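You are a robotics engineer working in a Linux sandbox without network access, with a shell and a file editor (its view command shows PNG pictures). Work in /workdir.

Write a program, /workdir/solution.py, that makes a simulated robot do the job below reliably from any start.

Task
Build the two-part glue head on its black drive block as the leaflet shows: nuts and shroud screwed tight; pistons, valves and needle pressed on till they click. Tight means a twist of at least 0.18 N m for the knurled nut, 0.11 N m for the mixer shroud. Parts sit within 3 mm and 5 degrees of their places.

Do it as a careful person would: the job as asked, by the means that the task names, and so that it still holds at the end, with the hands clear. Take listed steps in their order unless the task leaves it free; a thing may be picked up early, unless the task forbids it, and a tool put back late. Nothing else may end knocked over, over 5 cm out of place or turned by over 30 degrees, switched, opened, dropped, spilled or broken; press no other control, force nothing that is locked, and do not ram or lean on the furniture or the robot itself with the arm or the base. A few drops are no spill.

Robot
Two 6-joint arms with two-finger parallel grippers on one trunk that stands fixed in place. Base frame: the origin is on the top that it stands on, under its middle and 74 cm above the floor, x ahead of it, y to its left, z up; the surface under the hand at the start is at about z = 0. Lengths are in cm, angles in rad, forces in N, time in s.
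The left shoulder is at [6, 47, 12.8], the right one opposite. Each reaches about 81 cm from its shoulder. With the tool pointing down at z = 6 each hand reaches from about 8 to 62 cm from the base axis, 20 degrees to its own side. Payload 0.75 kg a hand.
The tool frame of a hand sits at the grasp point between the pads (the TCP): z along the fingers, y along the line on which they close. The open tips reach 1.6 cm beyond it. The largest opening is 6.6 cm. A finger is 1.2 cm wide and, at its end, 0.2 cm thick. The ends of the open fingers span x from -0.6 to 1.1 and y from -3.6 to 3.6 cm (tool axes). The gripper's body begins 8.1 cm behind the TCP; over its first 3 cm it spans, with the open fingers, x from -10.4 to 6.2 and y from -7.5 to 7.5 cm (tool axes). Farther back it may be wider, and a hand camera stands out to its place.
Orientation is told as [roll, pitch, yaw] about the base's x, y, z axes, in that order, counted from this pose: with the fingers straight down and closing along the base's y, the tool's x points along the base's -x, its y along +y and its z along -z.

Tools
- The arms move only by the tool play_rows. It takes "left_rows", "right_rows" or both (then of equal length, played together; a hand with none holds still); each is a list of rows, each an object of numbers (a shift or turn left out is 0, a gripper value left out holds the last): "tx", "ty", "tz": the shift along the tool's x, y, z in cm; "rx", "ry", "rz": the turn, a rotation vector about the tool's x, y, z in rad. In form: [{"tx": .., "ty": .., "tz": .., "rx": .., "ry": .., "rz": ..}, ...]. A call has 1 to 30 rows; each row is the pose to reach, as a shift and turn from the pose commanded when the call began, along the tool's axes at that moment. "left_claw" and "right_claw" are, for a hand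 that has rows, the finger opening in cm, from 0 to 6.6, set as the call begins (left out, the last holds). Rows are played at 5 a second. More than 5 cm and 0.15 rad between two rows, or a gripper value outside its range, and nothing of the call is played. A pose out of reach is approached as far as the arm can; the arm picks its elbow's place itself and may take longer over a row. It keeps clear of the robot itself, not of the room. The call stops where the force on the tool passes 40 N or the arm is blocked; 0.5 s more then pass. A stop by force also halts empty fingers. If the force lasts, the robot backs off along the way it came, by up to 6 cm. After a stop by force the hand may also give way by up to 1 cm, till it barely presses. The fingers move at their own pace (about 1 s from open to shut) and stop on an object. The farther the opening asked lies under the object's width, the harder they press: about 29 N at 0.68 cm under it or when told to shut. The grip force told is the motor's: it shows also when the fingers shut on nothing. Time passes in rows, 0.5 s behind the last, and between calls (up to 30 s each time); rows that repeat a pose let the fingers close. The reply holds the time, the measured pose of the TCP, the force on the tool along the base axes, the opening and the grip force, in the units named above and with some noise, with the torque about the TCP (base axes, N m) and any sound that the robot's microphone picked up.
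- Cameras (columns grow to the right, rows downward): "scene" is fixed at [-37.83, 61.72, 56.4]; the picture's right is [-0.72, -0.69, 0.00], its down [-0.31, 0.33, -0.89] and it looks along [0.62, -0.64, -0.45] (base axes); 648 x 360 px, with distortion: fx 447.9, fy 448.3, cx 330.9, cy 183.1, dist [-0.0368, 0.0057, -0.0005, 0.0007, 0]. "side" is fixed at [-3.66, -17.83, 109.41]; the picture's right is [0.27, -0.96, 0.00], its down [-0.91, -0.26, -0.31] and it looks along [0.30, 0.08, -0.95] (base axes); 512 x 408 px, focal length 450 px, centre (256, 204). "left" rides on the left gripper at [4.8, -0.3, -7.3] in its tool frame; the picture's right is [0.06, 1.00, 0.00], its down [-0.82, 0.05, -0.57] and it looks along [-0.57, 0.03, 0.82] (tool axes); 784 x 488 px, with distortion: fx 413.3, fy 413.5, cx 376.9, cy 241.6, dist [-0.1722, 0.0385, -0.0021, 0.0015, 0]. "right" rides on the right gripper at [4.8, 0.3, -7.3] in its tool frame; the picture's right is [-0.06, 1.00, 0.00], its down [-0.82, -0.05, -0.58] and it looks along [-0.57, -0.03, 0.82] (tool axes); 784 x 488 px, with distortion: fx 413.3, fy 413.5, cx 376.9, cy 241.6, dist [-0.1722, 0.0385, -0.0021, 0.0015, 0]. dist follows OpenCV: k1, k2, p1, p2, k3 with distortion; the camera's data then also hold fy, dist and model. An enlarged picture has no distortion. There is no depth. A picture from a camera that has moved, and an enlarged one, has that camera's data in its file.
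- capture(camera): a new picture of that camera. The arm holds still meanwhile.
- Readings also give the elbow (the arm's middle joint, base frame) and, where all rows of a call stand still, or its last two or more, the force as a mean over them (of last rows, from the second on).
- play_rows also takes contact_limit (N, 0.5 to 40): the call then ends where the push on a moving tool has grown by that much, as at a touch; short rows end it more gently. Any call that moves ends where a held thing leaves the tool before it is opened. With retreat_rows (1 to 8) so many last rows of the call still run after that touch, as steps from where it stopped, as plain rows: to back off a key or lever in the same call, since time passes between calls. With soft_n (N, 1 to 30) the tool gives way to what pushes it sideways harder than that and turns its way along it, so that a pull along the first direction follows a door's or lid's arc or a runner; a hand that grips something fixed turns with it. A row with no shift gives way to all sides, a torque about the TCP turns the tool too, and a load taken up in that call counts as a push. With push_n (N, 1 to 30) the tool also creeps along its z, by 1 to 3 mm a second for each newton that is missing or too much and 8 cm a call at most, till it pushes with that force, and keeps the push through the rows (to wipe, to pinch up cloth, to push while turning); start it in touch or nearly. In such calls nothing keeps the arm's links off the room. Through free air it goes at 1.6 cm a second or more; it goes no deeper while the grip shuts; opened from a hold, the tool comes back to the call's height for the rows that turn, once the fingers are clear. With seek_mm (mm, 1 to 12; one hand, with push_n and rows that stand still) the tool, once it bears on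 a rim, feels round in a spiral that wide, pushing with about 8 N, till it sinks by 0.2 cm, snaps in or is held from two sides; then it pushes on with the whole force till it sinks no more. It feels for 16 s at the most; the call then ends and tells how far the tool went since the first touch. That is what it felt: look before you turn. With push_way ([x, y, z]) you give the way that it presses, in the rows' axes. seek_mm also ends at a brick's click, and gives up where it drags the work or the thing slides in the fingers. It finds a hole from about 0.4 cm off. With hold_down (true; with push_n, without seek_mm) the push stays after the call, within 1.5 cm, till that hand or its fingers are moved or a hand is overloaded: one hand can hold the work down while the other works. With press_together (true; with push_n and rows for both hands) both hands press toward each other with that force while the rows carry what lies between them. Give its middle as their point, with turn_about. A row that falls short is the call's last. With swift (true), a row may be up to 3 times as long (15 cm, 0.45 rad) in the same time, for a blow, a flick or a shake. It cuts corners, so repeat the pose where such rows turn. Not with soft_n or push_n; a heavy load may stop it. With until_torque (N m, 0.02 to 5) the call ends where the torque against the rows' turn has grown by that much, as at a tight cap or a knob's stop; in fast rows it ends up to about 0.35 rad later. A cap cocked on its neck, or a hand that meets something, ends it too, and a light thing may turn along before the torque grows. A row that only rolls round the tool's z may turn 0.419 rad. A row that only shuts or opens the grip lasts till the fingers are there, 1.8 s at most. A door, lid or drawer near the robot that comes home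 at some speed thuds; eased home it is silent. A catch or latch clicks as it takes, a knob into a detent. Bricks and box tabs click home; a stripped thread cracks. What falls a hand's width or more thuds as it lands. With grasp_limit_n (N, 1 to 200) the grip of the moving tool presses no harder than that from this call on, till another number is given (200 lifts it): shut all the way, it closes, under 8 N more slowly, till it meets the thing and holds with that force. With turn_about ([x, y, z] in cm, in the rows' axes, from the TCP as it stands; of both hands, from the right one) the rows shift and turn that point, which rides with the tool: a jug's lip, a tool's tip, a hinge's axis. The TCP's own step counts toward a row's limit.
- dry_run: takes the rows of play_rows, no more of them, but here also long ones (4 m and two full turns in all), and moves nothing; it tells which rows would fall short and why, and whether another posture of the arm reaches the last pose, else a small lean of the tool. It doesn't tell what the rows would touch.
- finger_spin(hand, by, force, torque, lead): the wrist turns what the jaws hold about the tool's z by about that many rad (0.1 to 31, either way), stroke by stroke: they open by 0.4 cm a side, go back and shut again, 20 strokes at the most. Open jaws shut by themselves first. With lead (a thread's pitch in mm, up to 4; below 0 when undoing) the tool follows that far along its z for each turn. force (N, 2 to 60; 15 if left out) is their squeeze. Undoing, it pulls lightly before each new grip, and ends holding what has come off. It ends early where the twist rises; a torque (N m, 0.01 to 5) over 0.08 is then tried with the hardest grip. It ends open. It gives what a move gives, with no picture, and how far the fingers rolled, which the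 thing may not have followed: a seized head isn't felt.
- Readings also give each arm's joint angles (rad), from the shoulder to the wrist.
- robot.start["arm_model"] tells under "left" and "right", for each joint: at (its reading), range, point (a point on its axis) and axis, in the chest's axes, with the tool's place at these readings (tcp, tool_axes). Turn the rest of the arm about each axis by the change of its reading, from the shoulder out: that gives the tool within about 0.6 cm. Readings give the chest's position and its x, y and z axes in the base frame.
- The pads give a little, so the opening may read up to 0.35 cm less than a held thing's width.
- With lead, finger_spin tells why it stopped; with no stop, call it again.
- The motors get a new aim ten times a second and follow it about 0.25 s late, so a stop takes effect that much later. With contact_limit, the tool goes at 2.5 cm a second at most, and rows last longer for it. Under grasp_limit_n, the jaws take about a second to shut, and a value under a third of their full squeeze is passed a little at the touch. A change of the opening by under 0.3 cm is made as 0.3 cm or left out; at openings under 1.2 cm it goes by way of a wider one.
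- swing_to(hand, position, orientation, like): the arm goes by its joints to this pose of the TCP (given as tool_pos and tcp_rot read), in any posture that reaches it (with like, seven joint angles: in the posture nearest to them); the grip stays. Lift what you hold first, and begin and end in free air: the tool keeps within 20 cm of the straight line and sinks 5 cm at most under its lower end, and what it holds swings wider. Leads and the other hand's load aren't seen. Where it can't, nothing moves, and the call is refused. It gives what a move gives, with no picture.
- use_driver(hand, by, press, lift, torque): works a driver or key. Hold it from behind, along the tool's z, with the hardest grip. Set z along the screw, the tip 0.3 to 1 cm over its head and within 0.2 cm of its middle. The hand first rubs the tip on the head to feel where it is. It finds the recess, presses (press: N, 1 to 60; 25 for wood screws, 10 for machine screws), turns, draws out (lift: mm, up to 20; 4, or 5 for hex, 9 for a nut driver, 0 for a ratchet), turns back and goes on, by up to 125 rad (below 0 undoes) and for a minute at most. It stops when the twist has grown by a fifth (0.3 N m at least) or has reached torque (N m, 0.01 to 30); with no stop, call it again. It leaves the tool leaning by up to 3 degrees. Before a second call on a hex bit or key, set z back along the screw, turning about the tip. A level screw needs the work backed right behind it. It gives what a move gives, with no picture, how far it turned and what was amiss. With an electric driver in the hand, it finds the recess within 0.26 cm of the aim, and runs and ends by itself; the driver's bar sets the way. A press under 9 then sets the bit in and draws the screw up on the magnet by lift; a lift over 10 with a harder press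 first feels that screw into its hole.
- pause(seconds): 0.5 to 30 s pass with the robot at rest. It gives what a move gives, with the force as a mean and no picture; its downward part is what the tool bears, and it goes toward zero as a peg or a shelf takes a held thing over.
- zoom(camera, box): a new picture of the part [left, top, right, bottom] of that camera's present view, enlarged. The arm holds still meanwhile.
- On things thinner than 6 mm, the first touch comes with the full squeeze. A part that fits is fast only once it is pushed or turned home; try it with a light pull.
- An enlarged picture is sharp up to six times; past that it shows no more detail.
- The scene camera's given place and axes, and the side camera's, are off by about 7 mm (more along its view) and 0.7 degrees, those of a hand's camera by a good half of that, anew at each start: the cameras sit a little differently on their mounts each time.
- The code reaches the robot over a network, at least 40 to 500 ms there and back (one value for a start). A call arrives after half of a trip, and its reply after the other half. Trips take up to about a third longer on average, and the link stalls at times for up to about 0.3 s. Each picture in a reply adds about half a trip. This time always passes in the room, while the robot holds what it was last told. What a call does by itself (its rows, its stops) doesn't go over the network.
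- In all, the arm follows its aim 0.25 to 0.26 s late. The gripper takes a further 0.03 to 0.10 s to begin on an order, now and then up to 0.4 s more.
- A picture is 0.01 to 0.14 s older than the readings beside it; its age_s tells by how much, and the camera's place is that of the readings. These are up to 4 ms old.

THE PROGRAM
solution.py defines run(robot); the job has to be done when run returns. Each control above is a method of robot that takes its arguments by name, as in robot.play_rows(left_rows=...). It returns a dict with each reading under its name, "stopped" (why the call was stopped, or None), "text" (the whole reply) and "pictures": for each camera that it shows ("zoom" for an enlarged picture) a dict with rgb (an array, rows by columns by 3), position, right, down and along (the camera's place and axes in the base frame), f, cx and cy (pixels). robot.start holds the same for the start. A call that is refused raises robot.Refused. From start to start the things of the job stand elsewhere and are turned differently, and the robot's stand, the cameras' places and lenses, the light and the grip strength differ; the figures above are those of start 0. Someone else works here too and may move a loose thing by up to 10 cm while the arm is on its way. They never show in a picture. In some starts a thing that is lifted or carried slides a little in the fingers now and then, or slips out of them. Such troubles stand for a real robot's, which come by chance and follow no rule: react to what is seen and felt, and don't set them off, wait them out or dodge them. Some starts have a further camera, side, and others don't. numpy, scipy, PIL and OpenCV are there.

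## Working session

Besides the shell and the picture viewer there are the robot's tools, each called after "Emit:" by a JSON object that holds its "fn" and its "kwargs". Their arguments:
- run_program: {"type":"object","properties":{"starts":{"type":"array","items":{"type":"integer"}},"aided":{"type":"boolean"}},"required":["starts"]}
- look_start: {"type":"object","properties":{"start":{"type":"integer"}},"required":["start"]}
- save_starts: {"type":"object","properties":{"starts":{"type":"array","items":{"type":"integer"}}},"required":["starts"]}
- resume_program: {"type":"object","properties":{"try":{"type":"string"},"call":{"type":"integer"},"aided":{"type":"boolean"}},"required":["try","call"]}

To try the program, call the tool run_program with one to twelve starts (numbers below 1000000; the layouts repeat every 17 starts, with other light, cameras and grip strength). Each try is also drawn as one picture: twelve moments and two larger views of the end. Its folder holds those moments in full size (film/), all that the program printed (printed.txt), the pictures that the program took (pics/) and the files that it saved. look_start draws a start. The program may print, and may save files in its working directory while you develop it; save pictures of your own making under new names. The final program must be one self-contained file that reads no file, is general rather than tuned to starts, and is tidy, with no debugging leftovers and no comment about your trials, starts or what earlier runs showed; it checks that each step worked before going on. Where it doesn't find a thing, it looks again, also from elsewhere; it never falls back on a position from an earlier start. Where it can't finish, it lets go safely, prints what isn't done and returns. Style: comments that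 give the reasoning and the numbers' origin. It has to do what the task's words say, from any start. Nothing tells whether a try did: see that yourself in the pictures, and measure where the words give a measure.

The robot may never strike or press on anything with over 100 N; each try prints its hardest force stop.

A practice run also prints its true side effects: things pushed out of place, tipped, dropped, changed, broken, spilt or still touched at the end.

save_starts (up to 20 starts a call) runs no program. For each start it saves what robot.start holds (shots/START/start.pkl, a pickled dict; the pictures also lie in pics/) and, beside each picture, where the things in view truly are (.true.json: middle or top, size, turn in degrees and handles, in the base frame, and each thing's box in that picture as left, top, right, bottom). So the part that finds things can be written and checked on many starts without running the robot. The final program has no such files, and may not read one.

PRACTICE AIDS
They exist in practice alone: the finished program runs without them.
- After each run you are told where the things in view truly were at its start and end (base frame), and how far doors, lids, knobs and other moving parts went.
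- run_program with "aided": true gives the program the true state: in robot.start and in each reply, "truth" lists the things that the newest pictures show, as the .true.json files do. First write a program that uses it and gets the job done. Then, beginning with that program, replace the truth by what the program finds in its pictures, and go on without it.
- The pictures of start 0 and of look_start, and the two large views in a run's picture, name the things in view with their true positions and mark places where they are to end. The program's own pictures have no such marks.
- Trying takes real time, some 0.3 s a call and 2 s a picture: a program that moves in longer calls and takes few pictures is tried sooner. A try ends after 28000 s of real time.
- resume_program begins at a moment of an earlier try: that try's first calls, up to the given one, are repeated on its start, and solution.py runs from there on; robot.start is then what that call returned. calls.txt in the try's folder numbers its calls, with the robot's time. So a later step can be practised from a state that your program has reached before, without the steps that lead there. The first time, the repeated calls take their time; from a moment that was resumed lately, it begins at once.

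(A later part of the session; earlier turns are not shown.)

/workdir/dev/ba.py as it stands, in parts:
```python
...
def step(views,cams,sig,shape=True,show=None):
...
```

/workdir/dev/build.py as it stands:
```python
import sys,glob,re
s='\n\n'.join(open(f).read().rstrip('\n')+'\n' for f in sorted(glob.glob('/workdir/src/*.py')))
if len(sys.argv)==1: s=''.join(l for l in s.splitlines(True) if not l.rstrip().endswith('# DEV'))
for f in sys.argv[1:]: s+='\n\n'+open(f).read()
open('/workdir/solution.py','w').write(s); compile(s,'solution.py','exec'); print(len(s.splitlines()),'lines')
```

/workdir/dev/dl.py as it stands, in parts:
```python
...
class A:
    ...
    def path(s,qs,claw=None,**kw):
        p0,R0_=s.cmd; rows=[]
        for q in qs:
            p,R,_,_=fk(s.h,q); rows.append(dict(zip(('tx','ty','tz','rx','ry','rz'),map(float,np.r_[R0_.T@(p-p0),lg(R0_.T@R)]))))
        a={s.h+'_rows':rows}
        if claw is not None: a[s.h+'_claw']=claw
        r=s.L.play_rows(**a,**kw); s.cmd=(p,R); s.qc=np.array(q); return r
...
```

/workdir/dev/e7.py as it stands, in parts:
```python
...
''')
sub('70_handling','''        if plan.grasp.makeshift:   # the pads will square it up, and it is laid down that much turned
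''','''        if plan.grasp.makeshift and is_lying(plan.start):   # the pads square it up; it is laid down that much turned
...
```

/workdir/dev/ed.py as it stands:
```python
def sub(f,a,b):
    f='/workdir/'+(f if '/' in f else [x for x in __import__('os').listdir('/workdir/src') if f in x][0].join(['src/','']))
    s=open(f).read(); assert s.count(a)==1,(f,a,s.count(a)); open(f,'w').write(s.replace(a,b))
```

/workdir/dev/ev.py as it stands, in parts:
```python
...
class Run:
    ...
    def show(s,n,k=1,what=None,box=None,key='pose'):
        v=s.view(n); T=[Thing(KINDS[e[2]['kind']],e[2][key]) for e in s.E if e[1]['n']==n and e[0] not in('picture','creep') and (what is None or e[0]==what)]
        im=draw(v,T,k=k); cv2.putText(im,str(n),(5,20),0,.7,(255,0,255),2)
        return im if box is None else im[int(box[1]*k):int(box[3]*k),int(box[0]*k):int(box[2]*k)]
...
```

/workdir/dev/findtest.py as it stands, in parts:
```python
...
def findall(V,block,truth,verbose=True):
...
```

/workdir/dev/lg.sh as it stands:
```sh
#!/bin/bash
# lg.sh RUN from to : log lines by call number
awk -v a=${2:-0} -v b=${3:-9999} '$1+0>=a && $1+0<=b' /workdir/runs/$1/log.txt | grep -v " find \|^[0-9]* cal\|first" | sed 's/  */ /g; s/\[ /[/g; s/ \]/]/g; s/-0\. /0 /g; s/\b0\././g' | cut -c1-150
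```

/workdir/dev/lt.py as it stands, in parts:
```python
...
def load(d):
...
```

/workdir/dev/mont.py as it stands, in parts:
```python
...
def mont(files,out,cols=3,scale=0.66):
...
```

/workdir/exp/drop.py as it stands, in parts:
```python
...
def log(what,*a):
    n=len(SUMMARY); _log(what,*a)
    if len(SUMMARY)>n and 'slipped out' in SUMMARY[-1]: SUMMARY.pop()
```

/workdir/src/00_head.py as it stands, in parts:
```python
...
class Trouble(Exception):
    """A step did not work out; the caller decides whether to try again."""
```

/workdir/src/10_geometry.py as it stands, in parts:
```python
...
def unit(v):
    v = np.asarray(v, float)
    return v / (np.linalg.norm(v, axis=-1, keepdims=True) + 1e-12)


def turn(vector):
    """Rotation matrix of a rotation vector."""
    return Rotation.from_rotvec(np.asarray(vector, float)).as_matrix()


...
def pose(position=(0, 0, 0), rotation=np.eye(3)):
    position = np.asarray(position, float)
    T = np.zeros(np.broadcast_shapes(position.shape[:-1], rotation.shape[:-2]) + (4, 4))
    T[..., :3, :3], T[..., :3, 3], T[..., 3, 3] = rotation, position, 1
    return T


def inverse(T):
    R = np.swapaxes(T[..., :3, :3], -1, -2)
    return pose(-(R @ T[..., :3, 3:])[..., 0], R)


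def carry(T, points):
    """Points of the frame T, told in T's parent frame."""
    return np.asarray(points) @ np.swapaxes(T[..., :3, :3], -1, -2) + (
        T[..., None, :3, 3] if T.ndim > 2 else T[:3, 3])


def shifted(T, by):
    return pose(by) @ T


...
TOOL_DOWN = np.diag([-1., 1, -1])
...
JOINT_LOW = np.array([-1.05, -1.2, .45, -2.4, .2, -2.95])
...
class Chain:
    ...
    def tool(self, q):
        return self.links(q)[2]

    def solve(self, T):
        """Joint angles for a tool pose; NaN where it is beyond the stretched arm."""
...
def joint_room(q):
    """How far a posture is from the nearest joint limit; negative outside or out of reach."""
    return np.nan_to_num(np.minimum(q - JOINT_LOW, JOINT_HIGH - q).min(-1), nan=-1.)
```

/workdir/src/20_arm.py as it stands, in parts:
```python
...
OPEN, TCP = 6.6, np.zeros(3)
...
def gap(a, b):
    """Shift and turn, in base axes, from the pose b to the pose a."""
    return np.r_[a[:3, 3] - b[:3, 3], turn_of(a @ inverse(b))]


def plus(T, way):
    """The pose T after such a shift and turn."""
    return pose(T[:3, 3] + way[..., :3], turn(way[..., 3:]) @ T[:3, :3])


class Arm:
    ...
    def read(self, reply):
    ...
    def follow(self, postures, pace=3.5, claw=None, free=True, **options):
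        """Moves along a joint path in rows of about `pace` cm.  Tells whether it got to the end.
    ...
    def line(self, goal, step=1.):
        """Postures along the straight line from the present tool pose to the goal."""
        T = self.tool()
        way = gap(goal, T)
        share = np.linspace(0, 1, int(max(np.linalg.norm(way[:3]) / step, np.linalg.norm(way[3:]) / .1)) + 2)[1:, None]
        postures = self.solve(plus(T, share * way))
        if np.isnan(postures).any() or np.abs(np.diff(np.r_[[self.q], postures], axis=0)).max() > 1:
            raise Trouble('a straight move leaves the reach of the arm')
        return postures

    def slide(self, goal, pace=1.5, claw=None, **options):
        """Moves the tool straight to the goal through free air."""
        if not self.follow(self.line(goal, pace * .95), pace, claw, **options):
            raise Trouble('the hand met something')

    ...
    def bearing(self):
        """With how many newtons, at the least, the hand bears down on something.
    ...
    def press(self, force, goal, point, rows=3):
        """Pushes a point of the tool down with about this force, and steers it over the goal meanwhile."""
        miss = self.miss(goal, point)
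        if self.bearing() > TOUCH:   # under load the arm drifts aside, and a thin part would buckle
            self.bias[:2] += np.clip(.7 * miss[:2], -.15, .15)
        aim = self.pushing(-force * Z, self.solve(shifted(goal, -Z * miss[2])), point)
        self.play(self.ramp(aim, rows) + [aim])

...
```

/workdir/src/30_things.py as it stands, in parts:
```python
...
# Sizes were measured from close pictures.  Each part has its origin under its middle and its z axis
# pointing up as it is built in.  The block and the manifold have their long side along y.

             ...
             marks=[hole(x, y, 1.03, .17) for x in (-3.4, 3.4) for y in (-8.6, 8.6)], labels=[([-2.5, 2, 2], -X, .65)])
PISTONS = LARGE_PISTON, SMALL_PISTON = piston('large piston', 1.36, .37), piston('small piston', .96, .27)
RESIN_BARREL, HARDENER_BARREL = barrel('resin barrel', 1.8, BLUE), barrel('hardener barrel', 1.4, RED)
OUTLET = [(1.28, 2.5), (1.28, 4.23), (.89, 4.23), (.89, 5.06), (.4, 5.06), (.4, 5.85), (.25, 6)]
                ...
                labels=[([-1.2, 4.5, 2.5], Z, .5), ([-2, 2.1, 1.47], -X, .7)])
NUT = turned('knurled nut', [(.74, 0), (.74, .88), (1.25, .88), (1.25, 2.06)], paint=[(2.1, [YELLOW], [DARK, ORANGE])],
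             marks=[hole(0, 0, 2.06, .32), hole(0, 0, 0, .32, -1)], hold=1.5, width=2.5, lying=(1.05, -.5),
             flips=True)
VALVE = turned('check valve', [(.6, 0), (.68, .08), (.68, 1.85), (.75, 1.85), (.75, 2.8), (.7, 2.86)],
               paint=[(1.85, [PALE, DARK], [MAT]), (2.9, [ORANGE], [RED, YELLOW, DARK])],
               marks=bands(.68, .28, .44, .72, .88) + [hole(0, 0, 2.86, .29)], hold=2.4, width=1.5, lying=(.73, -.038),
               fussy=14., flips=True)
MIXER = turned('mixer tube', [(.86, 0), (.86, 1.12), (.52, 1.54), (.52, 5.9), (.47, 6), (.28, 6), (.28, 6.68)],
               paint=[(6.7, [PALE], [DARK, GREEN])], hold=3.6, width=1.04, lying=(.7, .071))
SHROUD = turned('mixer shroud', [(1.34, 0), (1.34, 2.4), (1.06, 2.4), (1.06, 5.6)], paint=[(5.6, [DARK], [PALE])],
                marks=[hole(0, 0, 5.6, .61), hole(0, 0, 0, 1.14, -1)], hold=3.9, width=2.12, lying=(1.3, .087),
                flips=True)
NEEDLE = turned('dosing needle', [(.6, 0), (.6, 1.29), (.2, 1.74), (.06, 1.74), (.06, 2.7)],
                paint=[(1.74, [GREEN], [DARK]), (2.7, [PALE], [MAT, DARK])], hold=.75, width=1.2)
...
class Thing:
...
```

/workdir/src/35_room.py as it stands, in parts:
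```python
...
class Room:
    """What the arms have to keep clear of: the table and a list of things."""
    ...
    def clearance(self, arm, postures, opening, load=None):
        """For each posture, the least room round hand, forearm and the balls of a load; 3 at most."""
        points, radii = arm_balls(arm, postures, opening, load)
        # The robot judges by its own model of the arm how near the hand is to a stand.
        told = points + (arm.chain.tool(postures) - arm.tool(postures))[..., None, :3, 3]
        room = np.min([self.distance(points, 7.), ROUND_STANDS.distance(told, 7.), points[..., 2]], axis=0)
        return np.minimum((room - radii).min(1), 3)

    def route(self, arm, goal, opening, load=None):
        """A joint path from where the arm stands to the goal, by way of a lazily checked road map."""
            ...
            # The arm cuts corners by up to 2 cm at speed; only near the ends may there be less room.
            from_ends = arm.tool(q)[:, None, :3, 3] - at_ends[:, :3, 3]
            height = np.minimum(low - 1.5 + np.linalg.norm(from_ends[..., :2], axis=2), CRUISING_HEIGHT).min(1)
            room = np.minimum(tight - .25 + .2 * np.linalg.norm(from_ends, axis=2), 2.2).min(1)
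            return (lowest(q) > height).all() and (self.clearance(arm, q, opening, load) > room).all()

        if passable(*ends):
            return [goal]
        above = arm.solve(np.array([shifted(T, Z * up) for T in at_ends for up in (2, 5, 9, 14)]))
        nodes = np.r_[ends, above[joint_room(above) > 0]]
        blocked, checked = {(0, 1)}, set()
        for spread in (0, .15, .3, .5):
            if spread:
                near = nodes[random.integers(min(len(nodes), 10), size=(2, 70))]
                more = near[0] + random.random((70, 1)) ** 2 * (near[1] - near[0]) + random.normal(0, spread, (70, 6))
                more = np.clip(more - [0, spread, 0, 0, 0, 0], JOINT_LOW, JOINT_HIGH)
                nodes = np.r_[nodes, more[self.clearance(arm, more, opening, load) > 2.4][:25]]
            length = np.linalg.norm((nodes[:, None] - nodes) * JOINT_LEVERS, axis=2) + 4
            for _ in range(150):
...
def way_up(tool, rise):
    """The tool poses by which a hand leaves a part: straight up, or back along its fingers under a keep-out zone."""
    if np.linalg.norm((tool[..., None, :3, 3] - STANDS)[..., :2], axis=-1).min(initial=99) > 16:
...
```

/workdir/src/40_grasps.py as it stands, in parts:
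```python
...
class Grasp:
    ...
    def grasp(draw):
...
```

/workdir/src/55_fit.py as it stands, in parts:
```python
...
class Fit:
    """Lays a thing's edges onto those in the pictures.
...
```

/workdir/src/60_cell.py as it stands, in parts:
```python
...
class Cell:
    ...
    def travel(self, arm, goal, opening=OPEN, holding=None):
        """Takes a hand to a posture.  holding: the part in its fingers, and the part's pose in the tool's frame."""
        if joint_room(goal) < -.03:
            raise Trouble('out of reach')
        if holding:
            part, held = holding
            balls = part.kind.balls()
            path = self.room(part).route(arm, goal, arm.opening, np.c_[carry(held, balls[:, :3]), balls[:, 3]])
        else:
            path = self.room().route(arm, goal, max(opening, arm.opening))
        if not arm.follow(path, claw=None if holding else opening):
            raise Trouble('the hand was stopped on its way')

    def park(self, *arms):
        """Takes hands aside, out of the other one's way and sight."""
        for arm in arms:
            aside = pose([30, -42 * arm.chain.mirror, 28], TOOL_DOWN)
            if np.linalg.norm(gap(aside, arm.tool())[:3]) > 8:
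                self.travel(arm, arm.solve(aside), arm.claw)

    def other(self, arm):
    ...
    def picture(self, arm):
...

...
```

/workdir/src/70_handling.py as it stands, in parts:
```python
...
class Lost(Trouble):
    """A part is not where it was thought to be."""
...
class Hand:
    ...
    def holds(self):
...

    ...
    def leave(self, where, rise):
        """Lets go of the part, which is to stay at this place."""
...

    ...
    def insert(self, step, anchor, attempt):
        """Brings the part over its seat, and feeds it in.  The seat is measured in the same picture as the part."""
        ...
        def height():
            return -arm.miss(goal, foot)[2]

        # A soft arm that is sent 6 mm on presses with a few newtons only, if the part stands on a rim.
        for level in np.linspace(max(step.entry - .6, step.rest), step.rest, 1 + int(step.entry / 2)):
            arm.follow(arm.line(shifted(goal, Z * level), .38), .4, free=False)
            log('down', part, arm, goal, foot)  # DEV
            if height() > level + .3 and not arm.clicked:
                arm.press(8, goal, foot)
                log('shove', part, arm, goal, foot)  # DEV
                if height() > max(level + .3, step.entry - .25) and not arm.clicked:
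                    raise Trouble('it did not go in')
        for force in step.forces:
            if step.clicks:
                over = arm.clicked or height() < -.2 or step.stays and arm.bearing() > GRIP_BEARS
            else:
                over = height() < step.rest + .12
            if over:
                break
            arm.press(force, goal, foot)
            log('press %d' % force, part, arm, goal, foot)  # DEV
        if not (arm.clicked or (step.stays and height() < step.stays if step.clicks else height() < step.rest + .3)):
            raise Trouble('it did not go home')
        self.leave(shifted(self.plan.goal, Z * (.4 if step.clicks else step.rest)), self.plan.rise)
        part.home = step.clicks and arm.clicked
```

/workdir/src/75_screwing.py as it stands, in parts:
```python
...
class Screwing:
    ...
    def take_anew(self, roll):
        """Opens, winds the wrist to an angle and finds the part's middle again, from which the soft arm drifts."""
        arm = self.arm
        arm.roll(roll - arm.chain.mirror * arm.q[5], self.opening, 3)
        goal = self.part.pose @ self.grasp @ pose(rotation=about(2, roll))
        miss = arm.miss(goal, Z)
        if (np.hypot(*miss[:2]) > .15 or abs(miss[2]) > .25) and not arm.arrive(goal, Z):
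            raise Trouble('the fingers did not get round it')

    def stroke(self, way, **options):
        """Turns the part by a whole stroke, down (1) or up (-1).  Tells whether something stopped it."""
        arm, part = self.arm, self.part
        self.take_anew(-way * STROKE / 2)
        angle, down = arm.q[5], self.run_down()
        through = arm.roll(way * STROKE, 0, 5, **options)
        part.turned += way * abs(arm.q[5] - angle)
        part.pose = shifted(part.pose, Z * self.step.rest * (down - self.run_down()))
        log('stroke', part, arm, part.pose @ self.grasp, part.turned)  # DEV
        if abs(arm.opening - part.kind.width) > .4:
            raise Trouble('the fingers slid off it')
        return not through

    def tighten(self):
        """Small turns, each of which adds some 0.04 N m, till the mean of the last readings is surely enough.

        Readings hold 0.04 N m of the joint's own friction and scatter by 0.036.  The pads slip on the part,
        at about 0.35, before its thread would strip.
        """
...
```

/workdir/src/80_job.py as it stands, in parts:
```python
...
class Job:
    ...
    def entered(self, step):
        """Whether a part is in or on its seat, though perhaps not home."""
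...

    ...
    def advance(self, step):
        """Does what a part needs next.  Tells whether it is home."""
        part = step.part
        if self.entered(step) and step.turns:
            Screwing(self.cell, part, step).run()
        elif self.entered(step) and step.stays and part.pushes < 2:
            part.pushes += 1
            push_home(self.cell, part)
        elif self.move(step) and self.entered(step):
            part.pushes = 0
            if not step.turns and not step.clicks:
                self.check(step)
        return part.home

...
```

```bash
cd /workdir; sed -n 1,94p src/20_arm.py; sed -n 62,130p src/10_geometry.py; python3 - <<'E'
import pickle
E,C=pickle.load(open('/workdir/runs/040_start8/events.pkl','rb'))
for c in C[-4:]: print(c[2]['left_joint angles'],c[2]['left_tool_pos'],c[2]['left_tcp_rot'])
E
```

```text
# ---------------------------------------------------------------- one arm

OPEN, TCP = 6.6, np.zeros(3)
TOUCH = 3.   # N: in free air the hand never seems to bear down this hard
ROW_KEYS = ('tx', 'ty', 'tz', 'rx', 'ry', 'rz')
# N m per rad by which each joint gives way, as the force readings show it.
STIFFNESS = np.array([43., 265, 227, 78, 37, 10.4])


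def gap(a, b):
    """Shift and turn, in base axes, from the pose b to the pose a."""
    return np.r_[a[:3, 3] - b[:3, 3], turn_of(a @ inverse(b))]


def plus(T, way):
    """The pose T after such a shift and turn."""
    return pose(T[:3, 3] + way[..., :3], turn(way[..., 3:]) @ T[:3, :3])


class Arm:
    """Moves one arm to true tool poses, in spite of its sag, friction and joint offsets."""

    def __init__(self, robot, side):
        self.robot, self.side = robot, side
        self.chain = self.true = Chain(side)   # as the robot takes the arm to be, and as it is
        # The camera in the tool's frame: as its pictures tell it, and as it truly sits.
        self.told_mount = self.mount = pose([4.79, .28 * self.chain.mirror, -7.31], about(2, .06 * self.chain.mirror)
                                            @ about(1, -.613) @ about(2, np.pi / 2))
        self.claw = OPEN
        self.clicked = False         # whether a part has been heard to snap home, and not to pop off again
        self.read(robot.start)
        self.rebase()

    def rebase(self):
        """Guesses the commanded pose, which rows start from but no reading tells: at first, and after a stop."""
        self.slack = np.zeros(6)     # where each joint stands in its friction band, -1 to 1
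        self.bias = np.zeros(6)      # lead of the commanded pose that the model doesn't explain
        self.aim = self.aim_for(self.q)
        self.checks = 0              # how many long moves have bettered the guess

    def read(self, reply):
        def value(name):
            return np.array(reply[f'{self.side}_{name}'], float)
        q = np.delete(value('joint angles'), 2)   # the third reading is no joint of this arm
        told = pose(value('tool_pos'), Rotation.from_euler('xyz', value('tcp_rot')).as_matrix() @ TOOL_DOWN)
        # The angles come in steps of 1.5 mrad, the position to 0.1 mm: use both.
        weight = np.repeat([100., 1000.], 3)
        self.q = q + np.linalg.lstsq(np.r_[self.chain.jacobian(q) * weight[:, None], np.eye(6) * 1600],
                                     np.r_[gap(told, self.chain.tool(q)) * weight, np.zeros(6)], rcond=None)[0]
        self.opening, self.force, self.torque = float(value('opening')), value('contact_force'), value('torque')
        self.reply = reply
        heard = str(reply.get('heard'))
        self.clicked = (self.clicked or 'snap' in heard or 'click' in heard) and 'pop' not in heard

    def tool(self, q=None):
        """The true tool pose, now or at the motor angles q."""
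        return self.true.tool(self.q if q is None else q)

    def solve(self, T):
        return self.true.solve(T)

    def drag(self, q):
        """Each joint's sag, and half the width of its friction band.

        Measured by moving to and fro in free air: the sag goes with the moment of the arm's weight,
        and so does the shoulder's friction.
        """
        elbow, wrist, T = self.chain.links(q + np.r_[np.zeros((1, 6)), 1e-4 * np.eye(6)])
        height = elbow[:, 2] + .3 * wrist[:, 2] + 1.2 * T[:, 2, 3]
        moment = (height[1:] - height[0]) / 1e-2
        return .021 * moment, np.array([2, 3.3 + 11 * abs(moment[1]), 6.5, 3.4, 3.6, 3]) / 1000

    def aim_for(self, q, slack=0.):
        """The pose to command so that the motors come to the angles q."""
        sag, friction = self.drag(q)
        return plus(self.chain.tool(q + sag + slack * friction), self.bias)

    def send(self, **arguments):
        try:
            self.read(self.robot.play_rows(**arguments))
        except self.robot.Refused as why:
            raise Trouble(f'the robot refused a move ({why})') from why

    def play(self, aims, claw=None, **options):
        """Plays commanded poses as rows, 30 to a call.  Tells whether all of them were played."""
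        rows, last = [], self.aim
        for aim in aims:   # rows may be 5 cm and 0.15 rad long
            step = gap(aim, last)
            count = int(max(np.linalg.norm(step[:3]) / 4.8, np.linalg.norm(step[3:]) / .145)) + 1
            rows += [plus(last, step * k / count) for k in range(1, count + 1)]
            last = aim
        for part in np.array_split(np.array(rows), -(-len(rows) // 30)):
            steps = inverse(self.aim) @ part
            arguments = {f'{self.side}_rows': [dict(zip(ROW_KEYS, map(float, row)))
    distance, chosen = np.linalg.norm(points[:, None] - taken, axis=2).min(1), []
    for _ in range(count):
        chosen.append(distance.argmax())
        distance = np.minimum(distance, np.linalg.norm(points - points[chosen[-1]], axis=1))
    return chosen


# ---------------------------------------------------------------- kinematics
# Sizes and axes are those of robot.start["arm_model"].  The left arm mirrors the right one.

TOOL_DOWN = np.diag([-1., 1, -1])
UPPER_ARM, FOREARM, HAND = np.array([6., 0, 30]), 30., 19.98
# The waist may only turn from -1.14 to 1.34 before the arm meets its own stand.  The wrist is kept
# bent one way, off the straight posture where rows would leave its two roll joints undecided.
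WAIST_STOP = 1.336
JOINT_LOW = np.array([-1.05, -1.2, .45, -2.4, .2, -2.95])
JOINT_HIGH = np.array([1.325, 1.15, 2.95, 2.4, 2.12, 2.95])


class Chain:
    """Closed-form kinematics of one arm, for one posture or an array of them.

    errors: how the arm differs from its model: in its six joint readings, in the lengths of upper arm
    and forearm, and by a shift and a turn of the shoulder.
    """

    def __init__(self, side, errors=np.zeros(14)):
        self.mirror = -1 if side == 'left' else 1
        self.offsets, self.upper, self.fore = errors[:6], UPPER_ARM + Z * errors[6], FOREARM + errors[7]
        self.shoulder = pose([6, -47 * self.mirror, 12.8] + errors[8:11], turn(errors[11:]))

    def links(self, q):
        """Elbow, wrist and tool pose."""
        q = np.moveaxis(q + self.offsets, -1, 0)
        R = self.shoulder[:3, :3] @ about(2, self.mirror * q[0]) @ about(1, q[1])
        elbow = self.shoulder[:3, 3] + R @ self.upper
        R = R @ about(1, q[2])
        wrist = elbow + R[..., 2] * self.fore
        R = R @ about(2, self.mirror * q[3]) @ about(1, q[4]) @ about(2, self.mirror * q[5])
        return elbow, wrist, pose(wrist + R[..., 2] * HAND, R)

    def tool(self, q):
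        return self.links(q)[2]

    def solve(self, T):
        """Joint angles for a tool pose; NaN where it is beyond the stretched arm."""
        T = inverse(self.shoulder) @ T
        upper, fore, bend = np.linalg.norm(self.upper), self.fore, np.arctan2(self.upper[0], self.upper[2])
        x, y, z = np.moveaxis(T[..., :3, 3] - T[..., :3, 2] * HAND, -1, 0)
        waist, out = np.arctan2(y, x), np.hypot(x, y)
        span = np.hypot(out, z)
        with np.errstate(invalid='ignore'):
            lift = np.arctan2(out, z) - bend - np.arccos((upper ** 2 + span ** 2 - fore ** 2) / (2 * upper * span))
            elbow = np.pi + bend - np.arccos((upper ** 2 + fore ** 2 - span ** 2) / (2 * upper * fore))
        M = np.swapaxes(about(2, waist) @ about(1, lift + elbow), -1, -2) @ T[..., :3, :3]
        return np.stack([self.mirror * waist, lift, elbow,
                         self.mirror * np.arctan2(M[..., 1, 2], M[..., 0, 2]),
                         np.arccos(np.clip(M[..., 2, 2], -1, 1)),
                         self.mirror * np.arctan2(M[..., 2, 1], -M[..., 2, 0])], -1) - self.offsets

    def jacobian(self, q):
        """Shift of the TCP and turn of the tool, in base axes, for each joint."""
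        T, moved = self.tool(q), self.tool(q + 1e-5 * np.eye(6))
        return np.c_[moved[:, :3, 3] - T[:3, 3], turn_of(moved @ inverse(T))].T / 1e-5


def joint_room(q):
    """How far a posture is from the nearest joint limit; negative outside or out of reach."""
    return np.nan_to_num(np.minimum(q - JOINT_LOW, JOINT_HIGH - q).min(-1), nan=-1.)
[1.216, 0.859, 0.0, 0.531, 0.068, 1.761, 2.89] [24.18, -5.89, 13.41] [0.067, 0.007, 1.662]
[1.216, 0.855, 0.0, 0.553, 0.066, 1.745, 2.889] [24.17, -5.87, 12.96] [0.066, 0.005, 1.662]
[1.216, 0.857, 0.0, 0.548, 0.066, 1.751, 2.889] [24.17, -5.84, 12.98] [0.068, 0.004, 1.661]
[1.216, 0.866, 0.0, 0.525, 0.066, 1.766, 2.894] [24.19, -5.86, 13.2] [0.068, 0.002, 1.665]
```

```bash
cd /workdir; dev/lg.sh 040_start4 150 345 | grep -v "entry\|down\|shove\|press\|anchor\|gripped" | cut -c1-110 | head -44; echo; dev/lg.sh 040_start9 168 190 | cut -c1-130;  dev/lg.sh 040_start9 300 318 | cut -c1-130
```

```text
157 DROP small piston [34.96 3.59 7.81] .0
158 TROUBLE Lost('it slipped out of the fingers')
165 PLAN small piston [34.37 4.19 .95] right lean -68 cost 5.8 (2.5 1.5) seat
167 before q .74 a 48 [-.07 .02 .08] [0 .7 .3] err [.06 .01 .03] tilt 89/90 
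174 in hand q .24 a 57 [.09 . -1.57] [0 .4 .] err [.05 -1.53 .27] tilt 0/1 
174 TROUBLE Trouble('it is not seen in the fingers')
176 in hand q .25 a 57 [.09 0 -1.57] [.1 .2 -.4] err [.09 -1.53 .25] tilt 0/1 
176 TROUBLE Trouble('it is not seen in the fingers')
186 TROUBLE Trouble('it is not seen in the fingers')
186 PLAN small piston [34.44 4.21 1.03] right lean -68 cost 6.1 (2.6 1.6) seat
188 before q .75 a 39 [. .19 -.03] [0 .8 .3] err [.05 .04 -.] tilt 90/90 
203 in hand q .15 a 57 [-.15 .01 -1.33] [.1 . -.3] err [.09 -1.28 .4] tilt 1/0 
203 TROUBLE Trouble('it is not seen in the fingers')
205 in hand q .27 a 57 [-.05 .07 -1.5] [. .6 -.1] err [.03 -1.47 .39] tilt 1/0 
205 TROUBLE Trouble('it is not seen in the fingers')
216 TROUBLE Trouble('it is not seen in the fingers')
216 PLAN small piston [34.53 4.04 1.] right lean -68 cost 6.8 (2.9 2.1) seat
218 before q .77 a 49 [-.13 -.4 .01] [0 .2 .2] err [.07 .05 .01] tilt 90/90 
226 in hand q .28 a 57 [.14 0 -1.53] [. .4 -.1] err [.04 -1.57 .19] tilt 0/1 
226 TROUBLE Trouble('it is not seen in the fingers')
228 in hand q .15 a 59 [-.11 -.07 .05] [0 . .1] err [.14 -.02 -.13] tilt 0/1 
228 TROUBLE Trouble('it is not seen in the fingers')
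238 TROUBLE Trouble('it is not seen in the fingers')
238 PLAN small piston [34.45 4.45 1.01] right lean -68 cost 7.9 (3.9 2.2) seat
240 before q .78 a 49 [-.17 .06 -.02] [0 -.1 -.2] err [.05 .08 -.01] tilt 90/90 
246 in hand q .22 a 56 [-.12 -.1 -1.51] [. -.2 -.] err [.22 -1.27 .46] tilt 0/1 
246 TROUBLE Trouble('it is not seen in the fingers')
248 in hand q .13 a 58 [-.05 0 .1] [-.1 .1 .3] err [.06 .19 -.19] tilt 1/1 
248 TROUBLE Trouble('it is not seen in the fingers')
257 TROUBLE Trouble('it is not seen in the fingers')
257 PLAN small piston [23.67 -5.05 1.04] left lean 0 cost inf (inf inf) ('stand', array([23.66, -5.06]))
257 PLAN mixer tube [12.5 -3.61 3.34] right lean 24 cost 5.5 (.4 .2) ('stand', array([16., -24.]))
257 TROUBLE Trouble('no free way for the arm')
257 PLAN mixer tube [12.5 -3.61 3.34] right lean 24 cost 5.8 (.7 .2) ('stand', array([16., -24.]))
257 TROUBLE Trouble('no free way for the arm')
257 TROUBLE Lost('no hand can take it')
261 seated q .66 a 68 [-.02 -.06 -.23] [.3 .1 .] err [-.02 -.07 -.02] tilt 0/0 c .98
263 seated q .66 a 57 [-.01 0 -.] [.8 -.3 -.] err [-.01 -.01 -.02] tilt 1/0 c .97
269 push 7 [.03 -.06 -.11] [.3 .3] B 8 .0 
270 push 10 [. -.09 -.11] [.2 .3] B 9 .0 
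271 ! heard: snap
271 push 13 [.01 -.09 -.2] [.4 .2] B 12 .0 CLICK
273 DONE small piston 483.6
273 PLAN resin barrel [13.89 23.14 2.47] left lean 0 cost 1.6 (.2 1.4) seat

168 ! heard: snap
168 press 12 [-.06 . .] [.2 -.1] B 15 1.81 CLICK
171 DONE small piston 322.1
171 PLAN resin barrel [4.52 24.51 2.47] left lean 24 cost 2.2 (.3 1.5) seat
174 before q .59 a 64 [-.02 -.03 -.1] [0 . -.] err [.04 -.14 -.13] tilt 0/0 
178 gripped 3.48 [-.05 .04 .04] B 4
180 ! stopped in row 1 (left hand): the held thing left the tool; the commanded pose is now the measured one
180 TROUBLE Trouble('the hand was stopped on its way')
181 TROUBLE Lost('it slipped out of the fingers')
185 PLAN resin barrel [1.36 26.82 1.65] left lean 125 cost 13.6 (2.9 .5) ('lay', array([22.27, 32.36]))
187 before q .78 a 59 [-.04 -.01 -.01] [0 -.8 .] err [.03 -.12 -.15] tilt 90/90 
305 entry [.03 -.07 1.36] [-.9 -.3] B -8 2.48 
306 entry [-.08 -.08 1.26] [-.9 -.4] B -7 2.48 
307 down [-.09 -.08 1.14] [-.9 -.] B 13 2.48 
308 shove [-.13 .31 .73] [.6 .3] B 10 2.44 
309 press 7 [-.01 .25 .31] [1. .4] B 10 2.44 
314 seated q .09 a 44 [.08 .1 .43] [-1.5 1.5 -.] err [-3.78 27.31 11.36] tilt 2/0 c .00
314 TROUBLE Lost('it is not on its seat')
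318 seated q .15 a 47 [-.02 .07 -.37] [-1.3 -.2 -.] err [-3.91 27.29 10.56] tilt 1/0 c .00
```

```bash
cd /workdir; cat > dev/ins.py <<'E'
"""last lines of every insertion of a kind, and what followed: ins.py PAT kind"""
import glob,sys,re,numpy as np
rows=[]
for f in sorted(sum((glob.glob('/workdir/runs/%s/log.txt'%p) for p in sys.argv[1].split()),[])):
    L=open(f).read().split('\n'); kind=None; cur=[]
    for i,l in enumerate(L):
        if ' PLAN ' in l: kind=l.split('PLAN ')[1].split(' [')[0]
        m=re.match(r'(\d+)\s+(entry|down|shove|press \d+) \[(.*?)\].*B (-?\d+) ([\d.]+)',l)
        if m: cur.append((m[2],np.array(m[3].split(),float),int(m[4]),float(m[5]),int(m[1])))
        elif cur and '!' not in l:
            if sys.argv[2] in kind:
                nxt=[x for x in L[i:i+60] if 'TROUBLE' in x or 'DONE' in x][:1] or ['']
                rows.append((f.split('/')[-2],cur,'ok' if 'DONE' in nxt[0] else nxt[0].split("'")[-2] if "'" in nxt[0] else '?'))
            cur=[]
from collections import Counter
print(Counter((r[2],any(c[0]=='shove' for c in r[1])) for r in rows))
for r in rows:
    if r[2]!='it did not go in' and (r[2]!='ok' or any(c[0]=='shove' for c in r[1])):
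        print(r[0],r[1][-1][4],r[2][:22],' '.join('%s %.2f/%.2f B%d %.2f'%(c[0][:2],np.hypot(*c[1][:2]),c[1][2],c[2],c[3]) for c in r[1][1:]))
print('ok lateral',np.percentile([np.hypot(*r[1][-1][1][:2]) for r in rows if r[2]=='ok'],[50,90,97,100]))
E
python3 dev/ins.py '03[1-9]_* 040_*' nut | cut -c1-170
```

```text
Counter({('ok', False): 148, ('ok', True): 9, ('it did not go in', True): 9, ('it did not go home', True): 2, ('the fingers slid off it', False): 2, ('it is not on its se
031_start25 335 ok en 0.05/1.01 B-2 2.44 do 0.13/0.93 B0 2.44 sh 0.27/0.51 B6 2.44
031_start30 253 it did not go home en 0.09/1.28 B-9 2.44 do 0.07/0.94 B5 2.44 sh 0.08/0.93 B13 2.44 pr 0.08/0.93 B12 2.44
032_start44 256 ok en 0.07/0.83 B-3 2.50 do 0.01/0.90 B-9 2.50 sh 0.06/0.36 B-1 2.50
035_start65 238 ok en 0.06/1.00 B-2 2.49 do 0.12/0.91 B-9 2.49 sh 0.11/0.46 B3 2.49
035_start66 253 ok en 0.02/1.19 B-6 2.45 do 0.11/0.95 B9 2.45 sh 0.15/0.32 B9 2.45
036_start72 326 the fingers slid off i en 0.01/1.25 B-6 2.44 do 0.08/0.46 B0 2.44
039_start13 411 ok en 0.07/0.86 B-2 2.44 do 0.07/0.95 B-11 2.44 sh 0.25/0.80 B3 2.44 pr 0.23/0.43 B5 2.44
039_start2 398 ok en 0.08/0.98 B-4 2.48 do 0.07/1.00 B-10 2.48 sh 0.10/0.86 B4 2.48 pr 0.10/0.83 B3 2.48
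039_start5 377 the fingers slid off i en 0.05/1.09 B-7 2.44 do 0.02/0.31 B3 2.44
039_start9 260 it is not on its seat en 0.11/1.15 B-6 2.48 do 0.11/1.16 B12 2.48 sh 0.24/0.64 B3 2.44
039_start9 413 it did not go home en 0.02/1.22 B0 2.44 do 0.05/0.92 B-4 2.44 sh 0.05/0.92 B12 2.44 pr 0.06/0.92 B11 2.44
040_start13 284 ok en 0.21/1.23 B1 2.44 do 0.39/0.94 B-10 2.44 sh 0.20/0.75 B3 2.44 pr 0.14/0.30 B-2 2.44
040_start4 553 ok en 0.02/1.18 B0 2.48 do 0.11/0.92 B1 2.48 sh 0.09/0.47 B6 2.48
040_start9 309 it is not on its seat en 0.11/1.26 B-7 2.48 do 0.12/1.14 B13 2.48 sh 0.34/0.73 B10 2.44 pr 0.25/0.31 B10 2.44
040_start9 380 ok en 0.16/1.09 B2 2.44 do 0.24/1.01 B2 2.44 sh 0.35/0.55 B2 2.44
ok lateral [0.06708204 0.14078256 0.18289127 0.3522783 ]
```

```bash
cd /workdir; cat > /tmp/v.py <<'E'
import sys; sys.path.insert(0,'/workdir/dev')
from ev import *
r=Run('040_start4')
mont([r.show(228,2,'in hand',(270,130,500,300)),r.show(248,2,'in hand',(270,130,500,300))],'/tmp/a.png',2,1.)
E
OMP_NUM_THREADS=1 python3 /tmp/v.py | cut -c1-300
```

```text
(no output)
```

View /tmp/a.png

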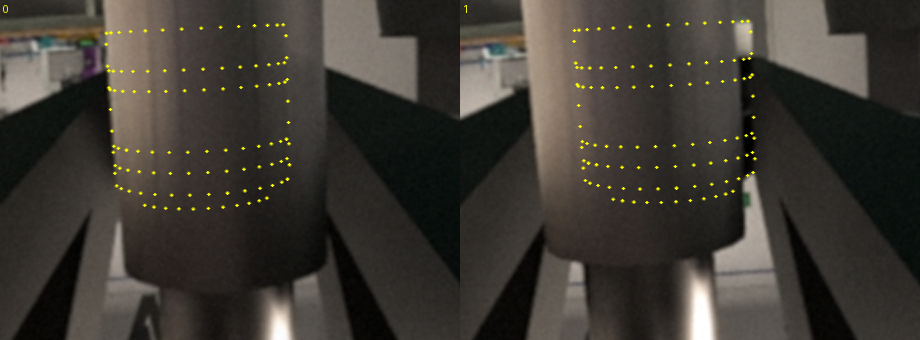

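```bash
cd /workdir; cat > /tmp/s.py <<'E'
import sys; sys.argv=['x','03[1-9]_* 040_*','']
src=open('/workdir/dev/ins.py').read().split('from collections')[0].replace("rows.append((f.split('/')[-2],cur,","rows.append((kind,cur,")
exec(src)
from collections import Counter
ENT={'large piston':1,'small piston':1,'resin barrel':3,'hardener barrel':3,'manifold':3.2,'knurled nut':1.2,'check valve':1.2,'mixer tube':.94,'mixer shroud':7.6,'dosing needle':.9}
for k in ENT:
    R=[r for r in rows if r[0]==k]; C=Counter()
    for r in R:
        for a,b in zip(r[1],r[1][1:]):
            if b[0]=='shove' and a[1][2]>ENT[k]-.15: C[('firm' if a[2]>=7 else 'soft',r[2][:16])]+=1; break
    print(k,len(R),dict(Counter(r[2][:16] for r in R)),'\n     high shoves',dict(C))
E
python3 /tmp/s.py | cut -c1-250
```

```text
large piston 115 {'it is not on its': 1, 'ok': 83, 'it did not go in': 31} 
     high shoves {('soft', 'ok'): 1, ('soft', 'it did not go in'): 15, ('firm', 'it did not go in'): 15}
small piston 91 {'ok': 80, 'it did not go ho': 1, 'it did not go in': 10} 
     high shoves {('soft', 'ok'): 3, ('firm', 'it did not go in'): 7, ('soft', 'it did not go in'): 1}
resin barrel 82 {'ok': 81, 'it did not go in': 1} 
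     high shoves {}
hardener barrel 81 {'ok': 81} 
     high shoves {('soft', 'ok'): 1}
manifold 81 {'ok': 81} 
     high shoves {}
knurled nut 172 {'ok': 157, 'it did not go ho': 2, 'it did not go in': 9, 'the fingers slid': 2, 'it is not on its': 2} 
     high shoves {('firm', 'it is not on its'): 2, ('firm', 'it did not go in'): 2}
check valve 167 {'ok': 151, 'it did not go in': 11, 'it did not click': 3, 'it did not go ho': 1, 'a straight move ': 1} 
     high shoves {('firm', 'it did not go in'): 6, ('soft', 'ok'): 10, ('soft', 'it did not go in'): 4, ('firm', 'ok'): 7, ('firm', 'it did not click'): 1}
mixer tube 77 {'ok': 74, 'it did not go ho': 3} 
     high shoves {('soft', 'it did not go ho'): 1}
mixer shroud 74 {'ok': 71, 'the fingers did ': 1, '?': 1, 'the fingers slid': 1} 
     high shoves {('soft', '?'): 1}
dosing needle 80 {'ok': 73, 'it did not go in': 7} 
     high shoves {('soft', 'ok'): 8, ('firm', 'it did not go in'): 7}
```

```bash
cd /workdir; python3 - <<'E'
import pickle
s=pickle.load(open('/workdir/shots/0/start.pkl','rb')); m=s['arm_model']['left']
print([j['range'] for j in (m['joints'] if isinstance(m,dict) and 'joints' in m else m)])
E
cat > /tmp/e.py <<'E'
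import sys; sys.path.insert(0,'/workdir/dev')
from ed import sub
sub('20_arm','''    def drag(self, q):''','''    def reach_for(self, tools):
        """Postures for these tool poses.  Where the arm would have to stretch, the hand leans about its TCP."""
        tools = np.array(tools)
        for _ in range(20):
            postures = self.solve(tools)
            short = ~(postures[:, 2] > JOINT_LOW[2] - .05)
            if not short.any():
                break
            outward = np.cross(tools[short, :3, 2], tools[short, :3, 3] - self.true.shoulder[:3, 3])
            tools[short, :3, :3] = turn(.02 * unit(outward)) @ tools[short, :3, :3]
        return postures

    def drag(self, q):''')
sub('20_arm',"postures = self.solve(plus(T, share * way))","postures = self.reach_for(plus(T, share * way))")
sub('35_room',"""        above = arm.solve(np.array([shifted(T, Z * up) for T in at_ends for up in (2, 5, 9, 14)]))
        nodes = np.r_[ends, above[joint_room(above) > 0]]
""","""        above = arm.reach_for([shifted(T, Z * up) for T in at_ends for up in (2, 5, 9, 14)])
        nodes = np.r_[ends, above[joint_room(above) > -.06]]
""")
sub('60_cell',"""        if holding:
            part, held = holding
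            balls = part.kind.balls()
            path = self.room(part).route(arm, goal, arm.opening, np.c_[carry(held, balls[:, :3]), balls[:, 3]])
        else:
            path = self.room().route(arm, goal, max(opening, arm.opening))
        if not arm.follow(path, claw=None if holding else opening):
""","""        if holding:
            part, held = holding
            balls = part.kind.balls()
            room, hand = self.room(part), (arm.opening, np.c_[carry(held, balls[:, :3]), balls[:, 3]])
        else:
            room, hand = self.room(), (max(opening, arm.opening), None)
        try:
            path = room.route(arm, goal, *hand)
        except Trouble:
            if room.clearance(arm, arm.q, *hand)[0] > 2.2:
                raise
            for waypoint in way_up(arm.tool(), 3):   # the hand is hemmed in
                arm.slide(waypoint)
            path = room.route(arm, goal, *hand)
        if not arm.follow(path, claw=None if holding else opening):
""")
sub('70_handling','''        arm = self.arm
        above = shifted(where @ inverse(self.held), Z * height)
        self.cell.travel(arm, arm.solve(above), holding=(self.part, self.held))
        if not self.holds():
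            raise Lost('it slipped out of the fingers')
        view = self.cell.picture(arm)
        # Between the pads it can shift, and swivel about the line on which they close.
        part = Thing(self.part.kind, view.tool @ self.held)
        pinch = pose(carry(part.pose, Z * self.plan.grasp.hold), view.tool[:3, :3])
        fit = Fit(part, [view], pinch, [.15, .05, .1, .015, .02, .015], starts=32)
        for play in [.4, .05, .55, .015, .02, .015], [.35, .05, .45, .015, .22, .015]:
            wide = Fit(part, [view], pinch, play, starts=128)
            if wide.quality > fit.quality + .045:   # more than the added freedom gains by chance
                fit = wide
        log('in hand', self.part, fit, view)  # DEV
        if fit.quality < (.2 if part.kind is MIXER else .33):   # the mixer's edges are faint
            raise Trouble('it is not seen in the fingers')
        self.held = inverse(view.tool) @ fit.pose
        return view
''','''        arm = self.arm
        for more in 0, 6:   # a tie rod may stand between the camera and the part
            above = shifted(where @ inverse(self.held), Z * (height + more))
            self.cell.travel(arm, arm.reach_for([above])[0], holding=(self.part, self.held))
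            if not self.holds():
                raise Lost('it slipped out of the fingers')
            view = self.cell.picture(arm)
            fit = self.in_fingers(view)
            if fit.quality > (.2 if self.part.kind is MIXER else .33):   # the mixer's edges are faint
                self.held = inverse(view.tool) @ fit.pose
                return view
        raise Trouble('it is not seen in the fingers')

    def in_fingers(self, view):
        """Fits the held part.  Between the pads it can shift, and swivel about the line on which they close."""
        part = Thing(self.part.kind, view.tool @ self.held)
        pinch = pose(carry(part.pose, Z * self.plan.grasp.hold), view.tool[:3, :3])
        fit = Fit(part, [view], pinch, [.15, .05, .1, .015, .02, .015], starts=32)
        for play in [.4, .05, .55, .015, .02, .015], [.35, .05, .45, .015, .22, .015]:
            wide = Fit(part, [view], pinch, play, starts=128)
            if wide.quality > fit.quality + .045:   # more than the added freedom gains by chance
                fit = wide
        log('in hand', self.part, fit, view)  # DEV
        return fit
''')
sub('70_handling',"""                arm.press(8, goal, foot)
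                log('shove'""","""                if step.clicks or arm.bearing() < 7 or height() < step.entry - .15:   # or it would tip off the rim
                    arm.press(8, goal, foot)
                log('shove'""")
sub('70_handling',"""        self.leave(shifted(self.plan.goal, Z * (.4 if step.clicks else step.rest)), self.plan.rise)
        part.home = step.clicks and arm.clicked
""","""        try:
            self.leave(shifted(self.plan.goal, Z * (.4 if step.clicks else step.rest)), self.plan.rise)
        finally:
            part.home = step.clicks and arm.clicked
""")
sub('80_job',"""        part = step.part
        if self.entered(step) and step.turns:""","""        part = step.part
        if part.home:
            return True
        if self.entered(step) and step.turns:""")
sub('60_cell',"if joint_room(goal) < -.03:","if joint_room(goal) < -.06:")
E
python3 /tmp/e.py; cat src/75_screwing.py
```

```text
# ---------------------------------------------------------------- pressing and screwing what sits on its seat

STROKE = 5.5                      # rad: nearly the whole range of the last joint
TIPS = np.array([.25, 0, 1.6])    # the middle of the shut fingers' ends


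def upright_hand(cell, part, height, point, opening, rolls):
    """The arm and tool pose that bring a point of the tool to a height on a part, as upright as reach allows.

    The hand has room there at each of these angles of the last joint, and stands at the first.
    """
    choices, spot, room = [], carry(part.pose, Z * height), cell.room(part)
    for arm, lean in itertools.product(cell.arms, (0, .05, .1, .15, .2, .26, .33)):
        tools = pose(spot, about(2, np.arange(0, 6.28, .4)) @ about(1, lean) @ TOOL_DOWN) @ pose(-Z * point[2])
        q = arm.solve(np.array([shifted(tools, Z * up) for up in (0, 4)]))
        q[..., 5] = 0
        for spare, posture in zip(joint_room(q).min(0), q[0]):
            if spare > 0:
                awkward = max(1 - spare / .08, 0) + 2 * max(1.1 - posture[2], 0)
                choices.append((20 * lean + awkward + part.troubles * .5 * CHANCE.random(), arm, posture))
    for _, arm, posture in sorted(choices, key=lambda choice: choice[0]):
        sweep = posture + np.outer(np.multiply(rolls, arm.chain.mirror), np.eye(6)[5])
        if room.clearance(arm, sweep, opening).min() > 0:
            return arm, arm.tool(sweep[0]) @ pose(-point * [1, 1, 0])
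    raise Trouble('no hand gets at it from above')


def on_seat(cell, part, views, doubt=.3):
    """Fits a part on its seat, where it can't be far off sideways but may stand too high.  None if it isn't there."""
    others = cell.known(part)
    fit = Fit(part, views, pose(part.pose[:3, 3]), [.08, .08, doubt, .03, .03, 1e-3], others, starts=48)
    # On a bare seat up to a third of its edges seem to be there, and up to 0.7 of its colour.
    fit.colour = own_colour(Thing(part.kind, fit.pose), views, others)
    log('seated', part, fit, views[-1])  # DEV
    return fit if fit.quality > .5 or fit.quality + fit.colour > 1.08 else None


def hover_over(cell, arm, tool, rise, opening, part):
    """Takes a hand to above a tool pose at a seated part.  Gives that pose as the picture from there corrects it."""
    cell.park(cell.other(arm))
    cell.travel(arm, arm.solve(shifted(tool, Z * rise)), opening)
    fit = on_seat(cell, part, [cell.picture(arm)])
    if not fit:
        raise Lost('it is not on its seat')
    top = Z * part.kind.height
    return shifted(tool, carry(fit.pose, top) - carry(part.pose, top))


def push_home(cell, part):
    """Presses a part down with the shut fingertips till it clicks: they can't slide off it as a grip would."""
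    arm, tool = upright_hand(cell, part, part.kind.height, TIPS, 0., [0.])
    tool = hover_over(cell, arm, tool, 3., 3., part)
    arm.grip(0, 4)
    arm.clicked = False
    arm.creep(shifted(tool, -.2 * Z), .06, TIPS)
    for force in range(7, 29, 3):
        if arm.clicked or arm.bearing() > 27 or np.hypot(*arm.miss(tool, TIPS)[:2]) > .45:
            break
        arm.press(force, tool, TIPS)
        log('push %d' % force, part, arm, tool, TIPS)  # DEV
    arm.relax()
    arm.slide(shifted(arm.tool(), 3 * Z), 2)
    part.home = arm.clicked
    if not part.home:
        raise Trouble('it did not click')


class Screwing:
    """Runs a part down its thread with a light grip, stroke by stroke, and tightens it with a firm one."""

    def __init__(self, cell, part, step):
        self.part, self.step = part, step
        self.opening, self.rise = part.kind.width + 1, part.kind.height - step.turn_at + 2.5
        self.arm, tool = upright_hand(cell, part, step.turn_at, Z, self.opening, np.linspace(-.5, .5, 14) * STROKE)
        tool = hover_over(cell, self.arm, tool, self.rise, self.opening, part)
        self.grasp = inverse(part.pose) @ tool @ pose(rotation=about(2, STROKE / 2))   # with the last joint at 0

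    def run_down(self):
        """The share of its thread that the part has run down."""
        return np.clip(self.part.turned / (2 * np.pi * self.step.turns), 0, 1)

    def take_anew(self, roll):
        """Opens, winds the wrist to an angle and finds the part's middle again, from which the soft arm drifts."""
        arm = self.arm
        arm.roll(roll - arm.chain.mirror * arm.q[5], self.opening, 3)
        goal = self.part.pose @ self.grasp @ pose(rotation=about(2, roll))
        miss = arm.miss(goal, Z)
        if (np.hypot(*miss[:2]) > .15 or abs(miss[2]) > .25) and not arm.arrive(goal, Z):
            raise Trouble('the fingers did not get round it')

    def stroke(self, way, **options):
        """Turns the part by a whole stroke, down (1) or up (-1).  Tells whether something stopped it."""
        arm, part = self.arm, self.part
        self.take_anew(-way * STROKE / 2)
        angle, down = arm.q[5], self.run_down()
        through = arm.roll(way * STROKE, 0, 5, **options)
        part.turned += way * abs(arm.q[5] - angle)
        part.pose = shifted(part.pose, Z * self.step.rest * (down - self.run_down()))
        log('stroke', part, arm, part.pose @ self.grasp, part.turned)  # DEV
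        if abs(arm.opening - part.kind.width) > .4:
            raise Trouble('the fingers slid off it')
        return not through

    def tighten(self):
        """Small turns, each of which adds some 0.04 N m, till the mean of the last readings is surely enough.

        Readings hold 0.04 N m of the joint's own friction and scatter by 0.036.  The pads slip on the part,
        at about 0.35, before its thread would strip.
        """
        arm, enough = self.arm, self.step.torque + .04
        arm.relax()
        self.take_anew(-1.5)
        arm.grip(0, 5, grasp_limit_n=200)
        twists = [0.]
        while len(twists) < 20:
            arm.roll(.06 if twists[-1] < enough + .07 else .01)
            twists.append(-arm.torque @ arm.tool()[:3, 2])
            log('twist', self.part, arm, self.part.pose @ self.grasp, self.part.turned)  # DEV
            if any(np.mean(twists[-count:]) > enough + 3.3 * .036 / count ** .5 for count in range(2, len(twists))):
                return True
        return False

    def run(self):
        arm, part = self.arm, self.part
        try:
            for _ in range(int(self.step.turns * 2 * np.pi / STROKE) + 6):
                if self.stroke(1, until_torque=.07, grasp_limit_n=14) and self.tighten():
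                    part.home = self.run_down() > .7
                    if part.home:
                        return
                    while part.turned > 0:   # tight so soon, it has caught askew
                        self.stroke(-1, grasp_limit_n=200)
                    part.turned = 0.
                    raise Trouble('its thread jammed')
            raise Trouble('it did not get tight')
        finally:
            arm.relax()
            arm.grip(self.opening, 3)
            arm.slide(shifted(arm.tool(), Z * self.rise), 2)Traceback (most recent call last):
  File "<stdin>", line 3, in <module>
TypeError: string indices must be integers, not 'str'
```

```bash
cd /workdir; python3 dev/build.py exp/dev.py; cat > /tmp/v.py <<'E'
import sys; sys.path.insert(0,'/workdir/dev')
from ev import *
s=pickle.load(open('/workdir/shots/0/start.pkl','rb')); print(str(s['arm_model']['left'])[:100]); import re; print(re.findall(r"'range': (\[.*?\])",str(s['arm_model']['left'])))
r=Run('040_start8'); v=r.view(523); a=v.arm; a.read(r.calls[-1][2]); print(a.q)
things=[t for t in v.things]; 
for t in things:
    if t.kind is VALVE and t.pose[2,3]<5: t.pose=pose([24.14,-5.63,9.2])
room=Room(things); L=a.line(shifted(a.tool(),2.7*Z),1.9); print(L,[gap(a.tool(q),a.tool()) for q in L])
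park=a.solve(pose([30,42,28],TOOL_DOWN))
for q in (a.q,L[-1]):
    a.q=q
    try: print(room.clearance(a,q,2.2),len(room.route(a,park,2.2)))
    except Trouble as e: print(e)
E
OMP_NUM_THREADS=1 python3 /tmp/v.py | cut -c1-300
```

```text
2212 lines
{'at': [0.39392, -0.28571, 0.0, 1.75318, -0.0014, 1.68546, 0.39078], 'range': [[-3.05433, 3.05433], 
['[[-3.05433, 3.05433]']
[1.22 0.86 0.53 0.07 1.77 2.89]
[[1.22 0.9  0.41 0.07 1.85 2.89]
 [1.22 0.84 0.48 0.07 1.8  2.89]] [array([ 0.  , -0.  ,  1.35,  0.  ,  0.  , -0.  ]), array([ 0.  , -0.  ,  2.7 , -0.04, -0.01, -0.  ])]
[0.07] 2
[1.7] 2
```

```bash
cd /workdir; python3 - <<'E'
import pickle
s=pickle.load(open('/workdir/shots/0/start.pkl','rb')); print(s['arm_model']['left']['range'])
E
python3 dev/build.py exp/dev.py
```

```text
[[-3.05433, 3.05433], [-1.81514, 1.22173], [0.0, 0.0], [0.03491, 3.10669], [-3.05433, 3.05433], [-1.8326, 2.19911], [-3.05433, 3.05433]]
2212 lines
```

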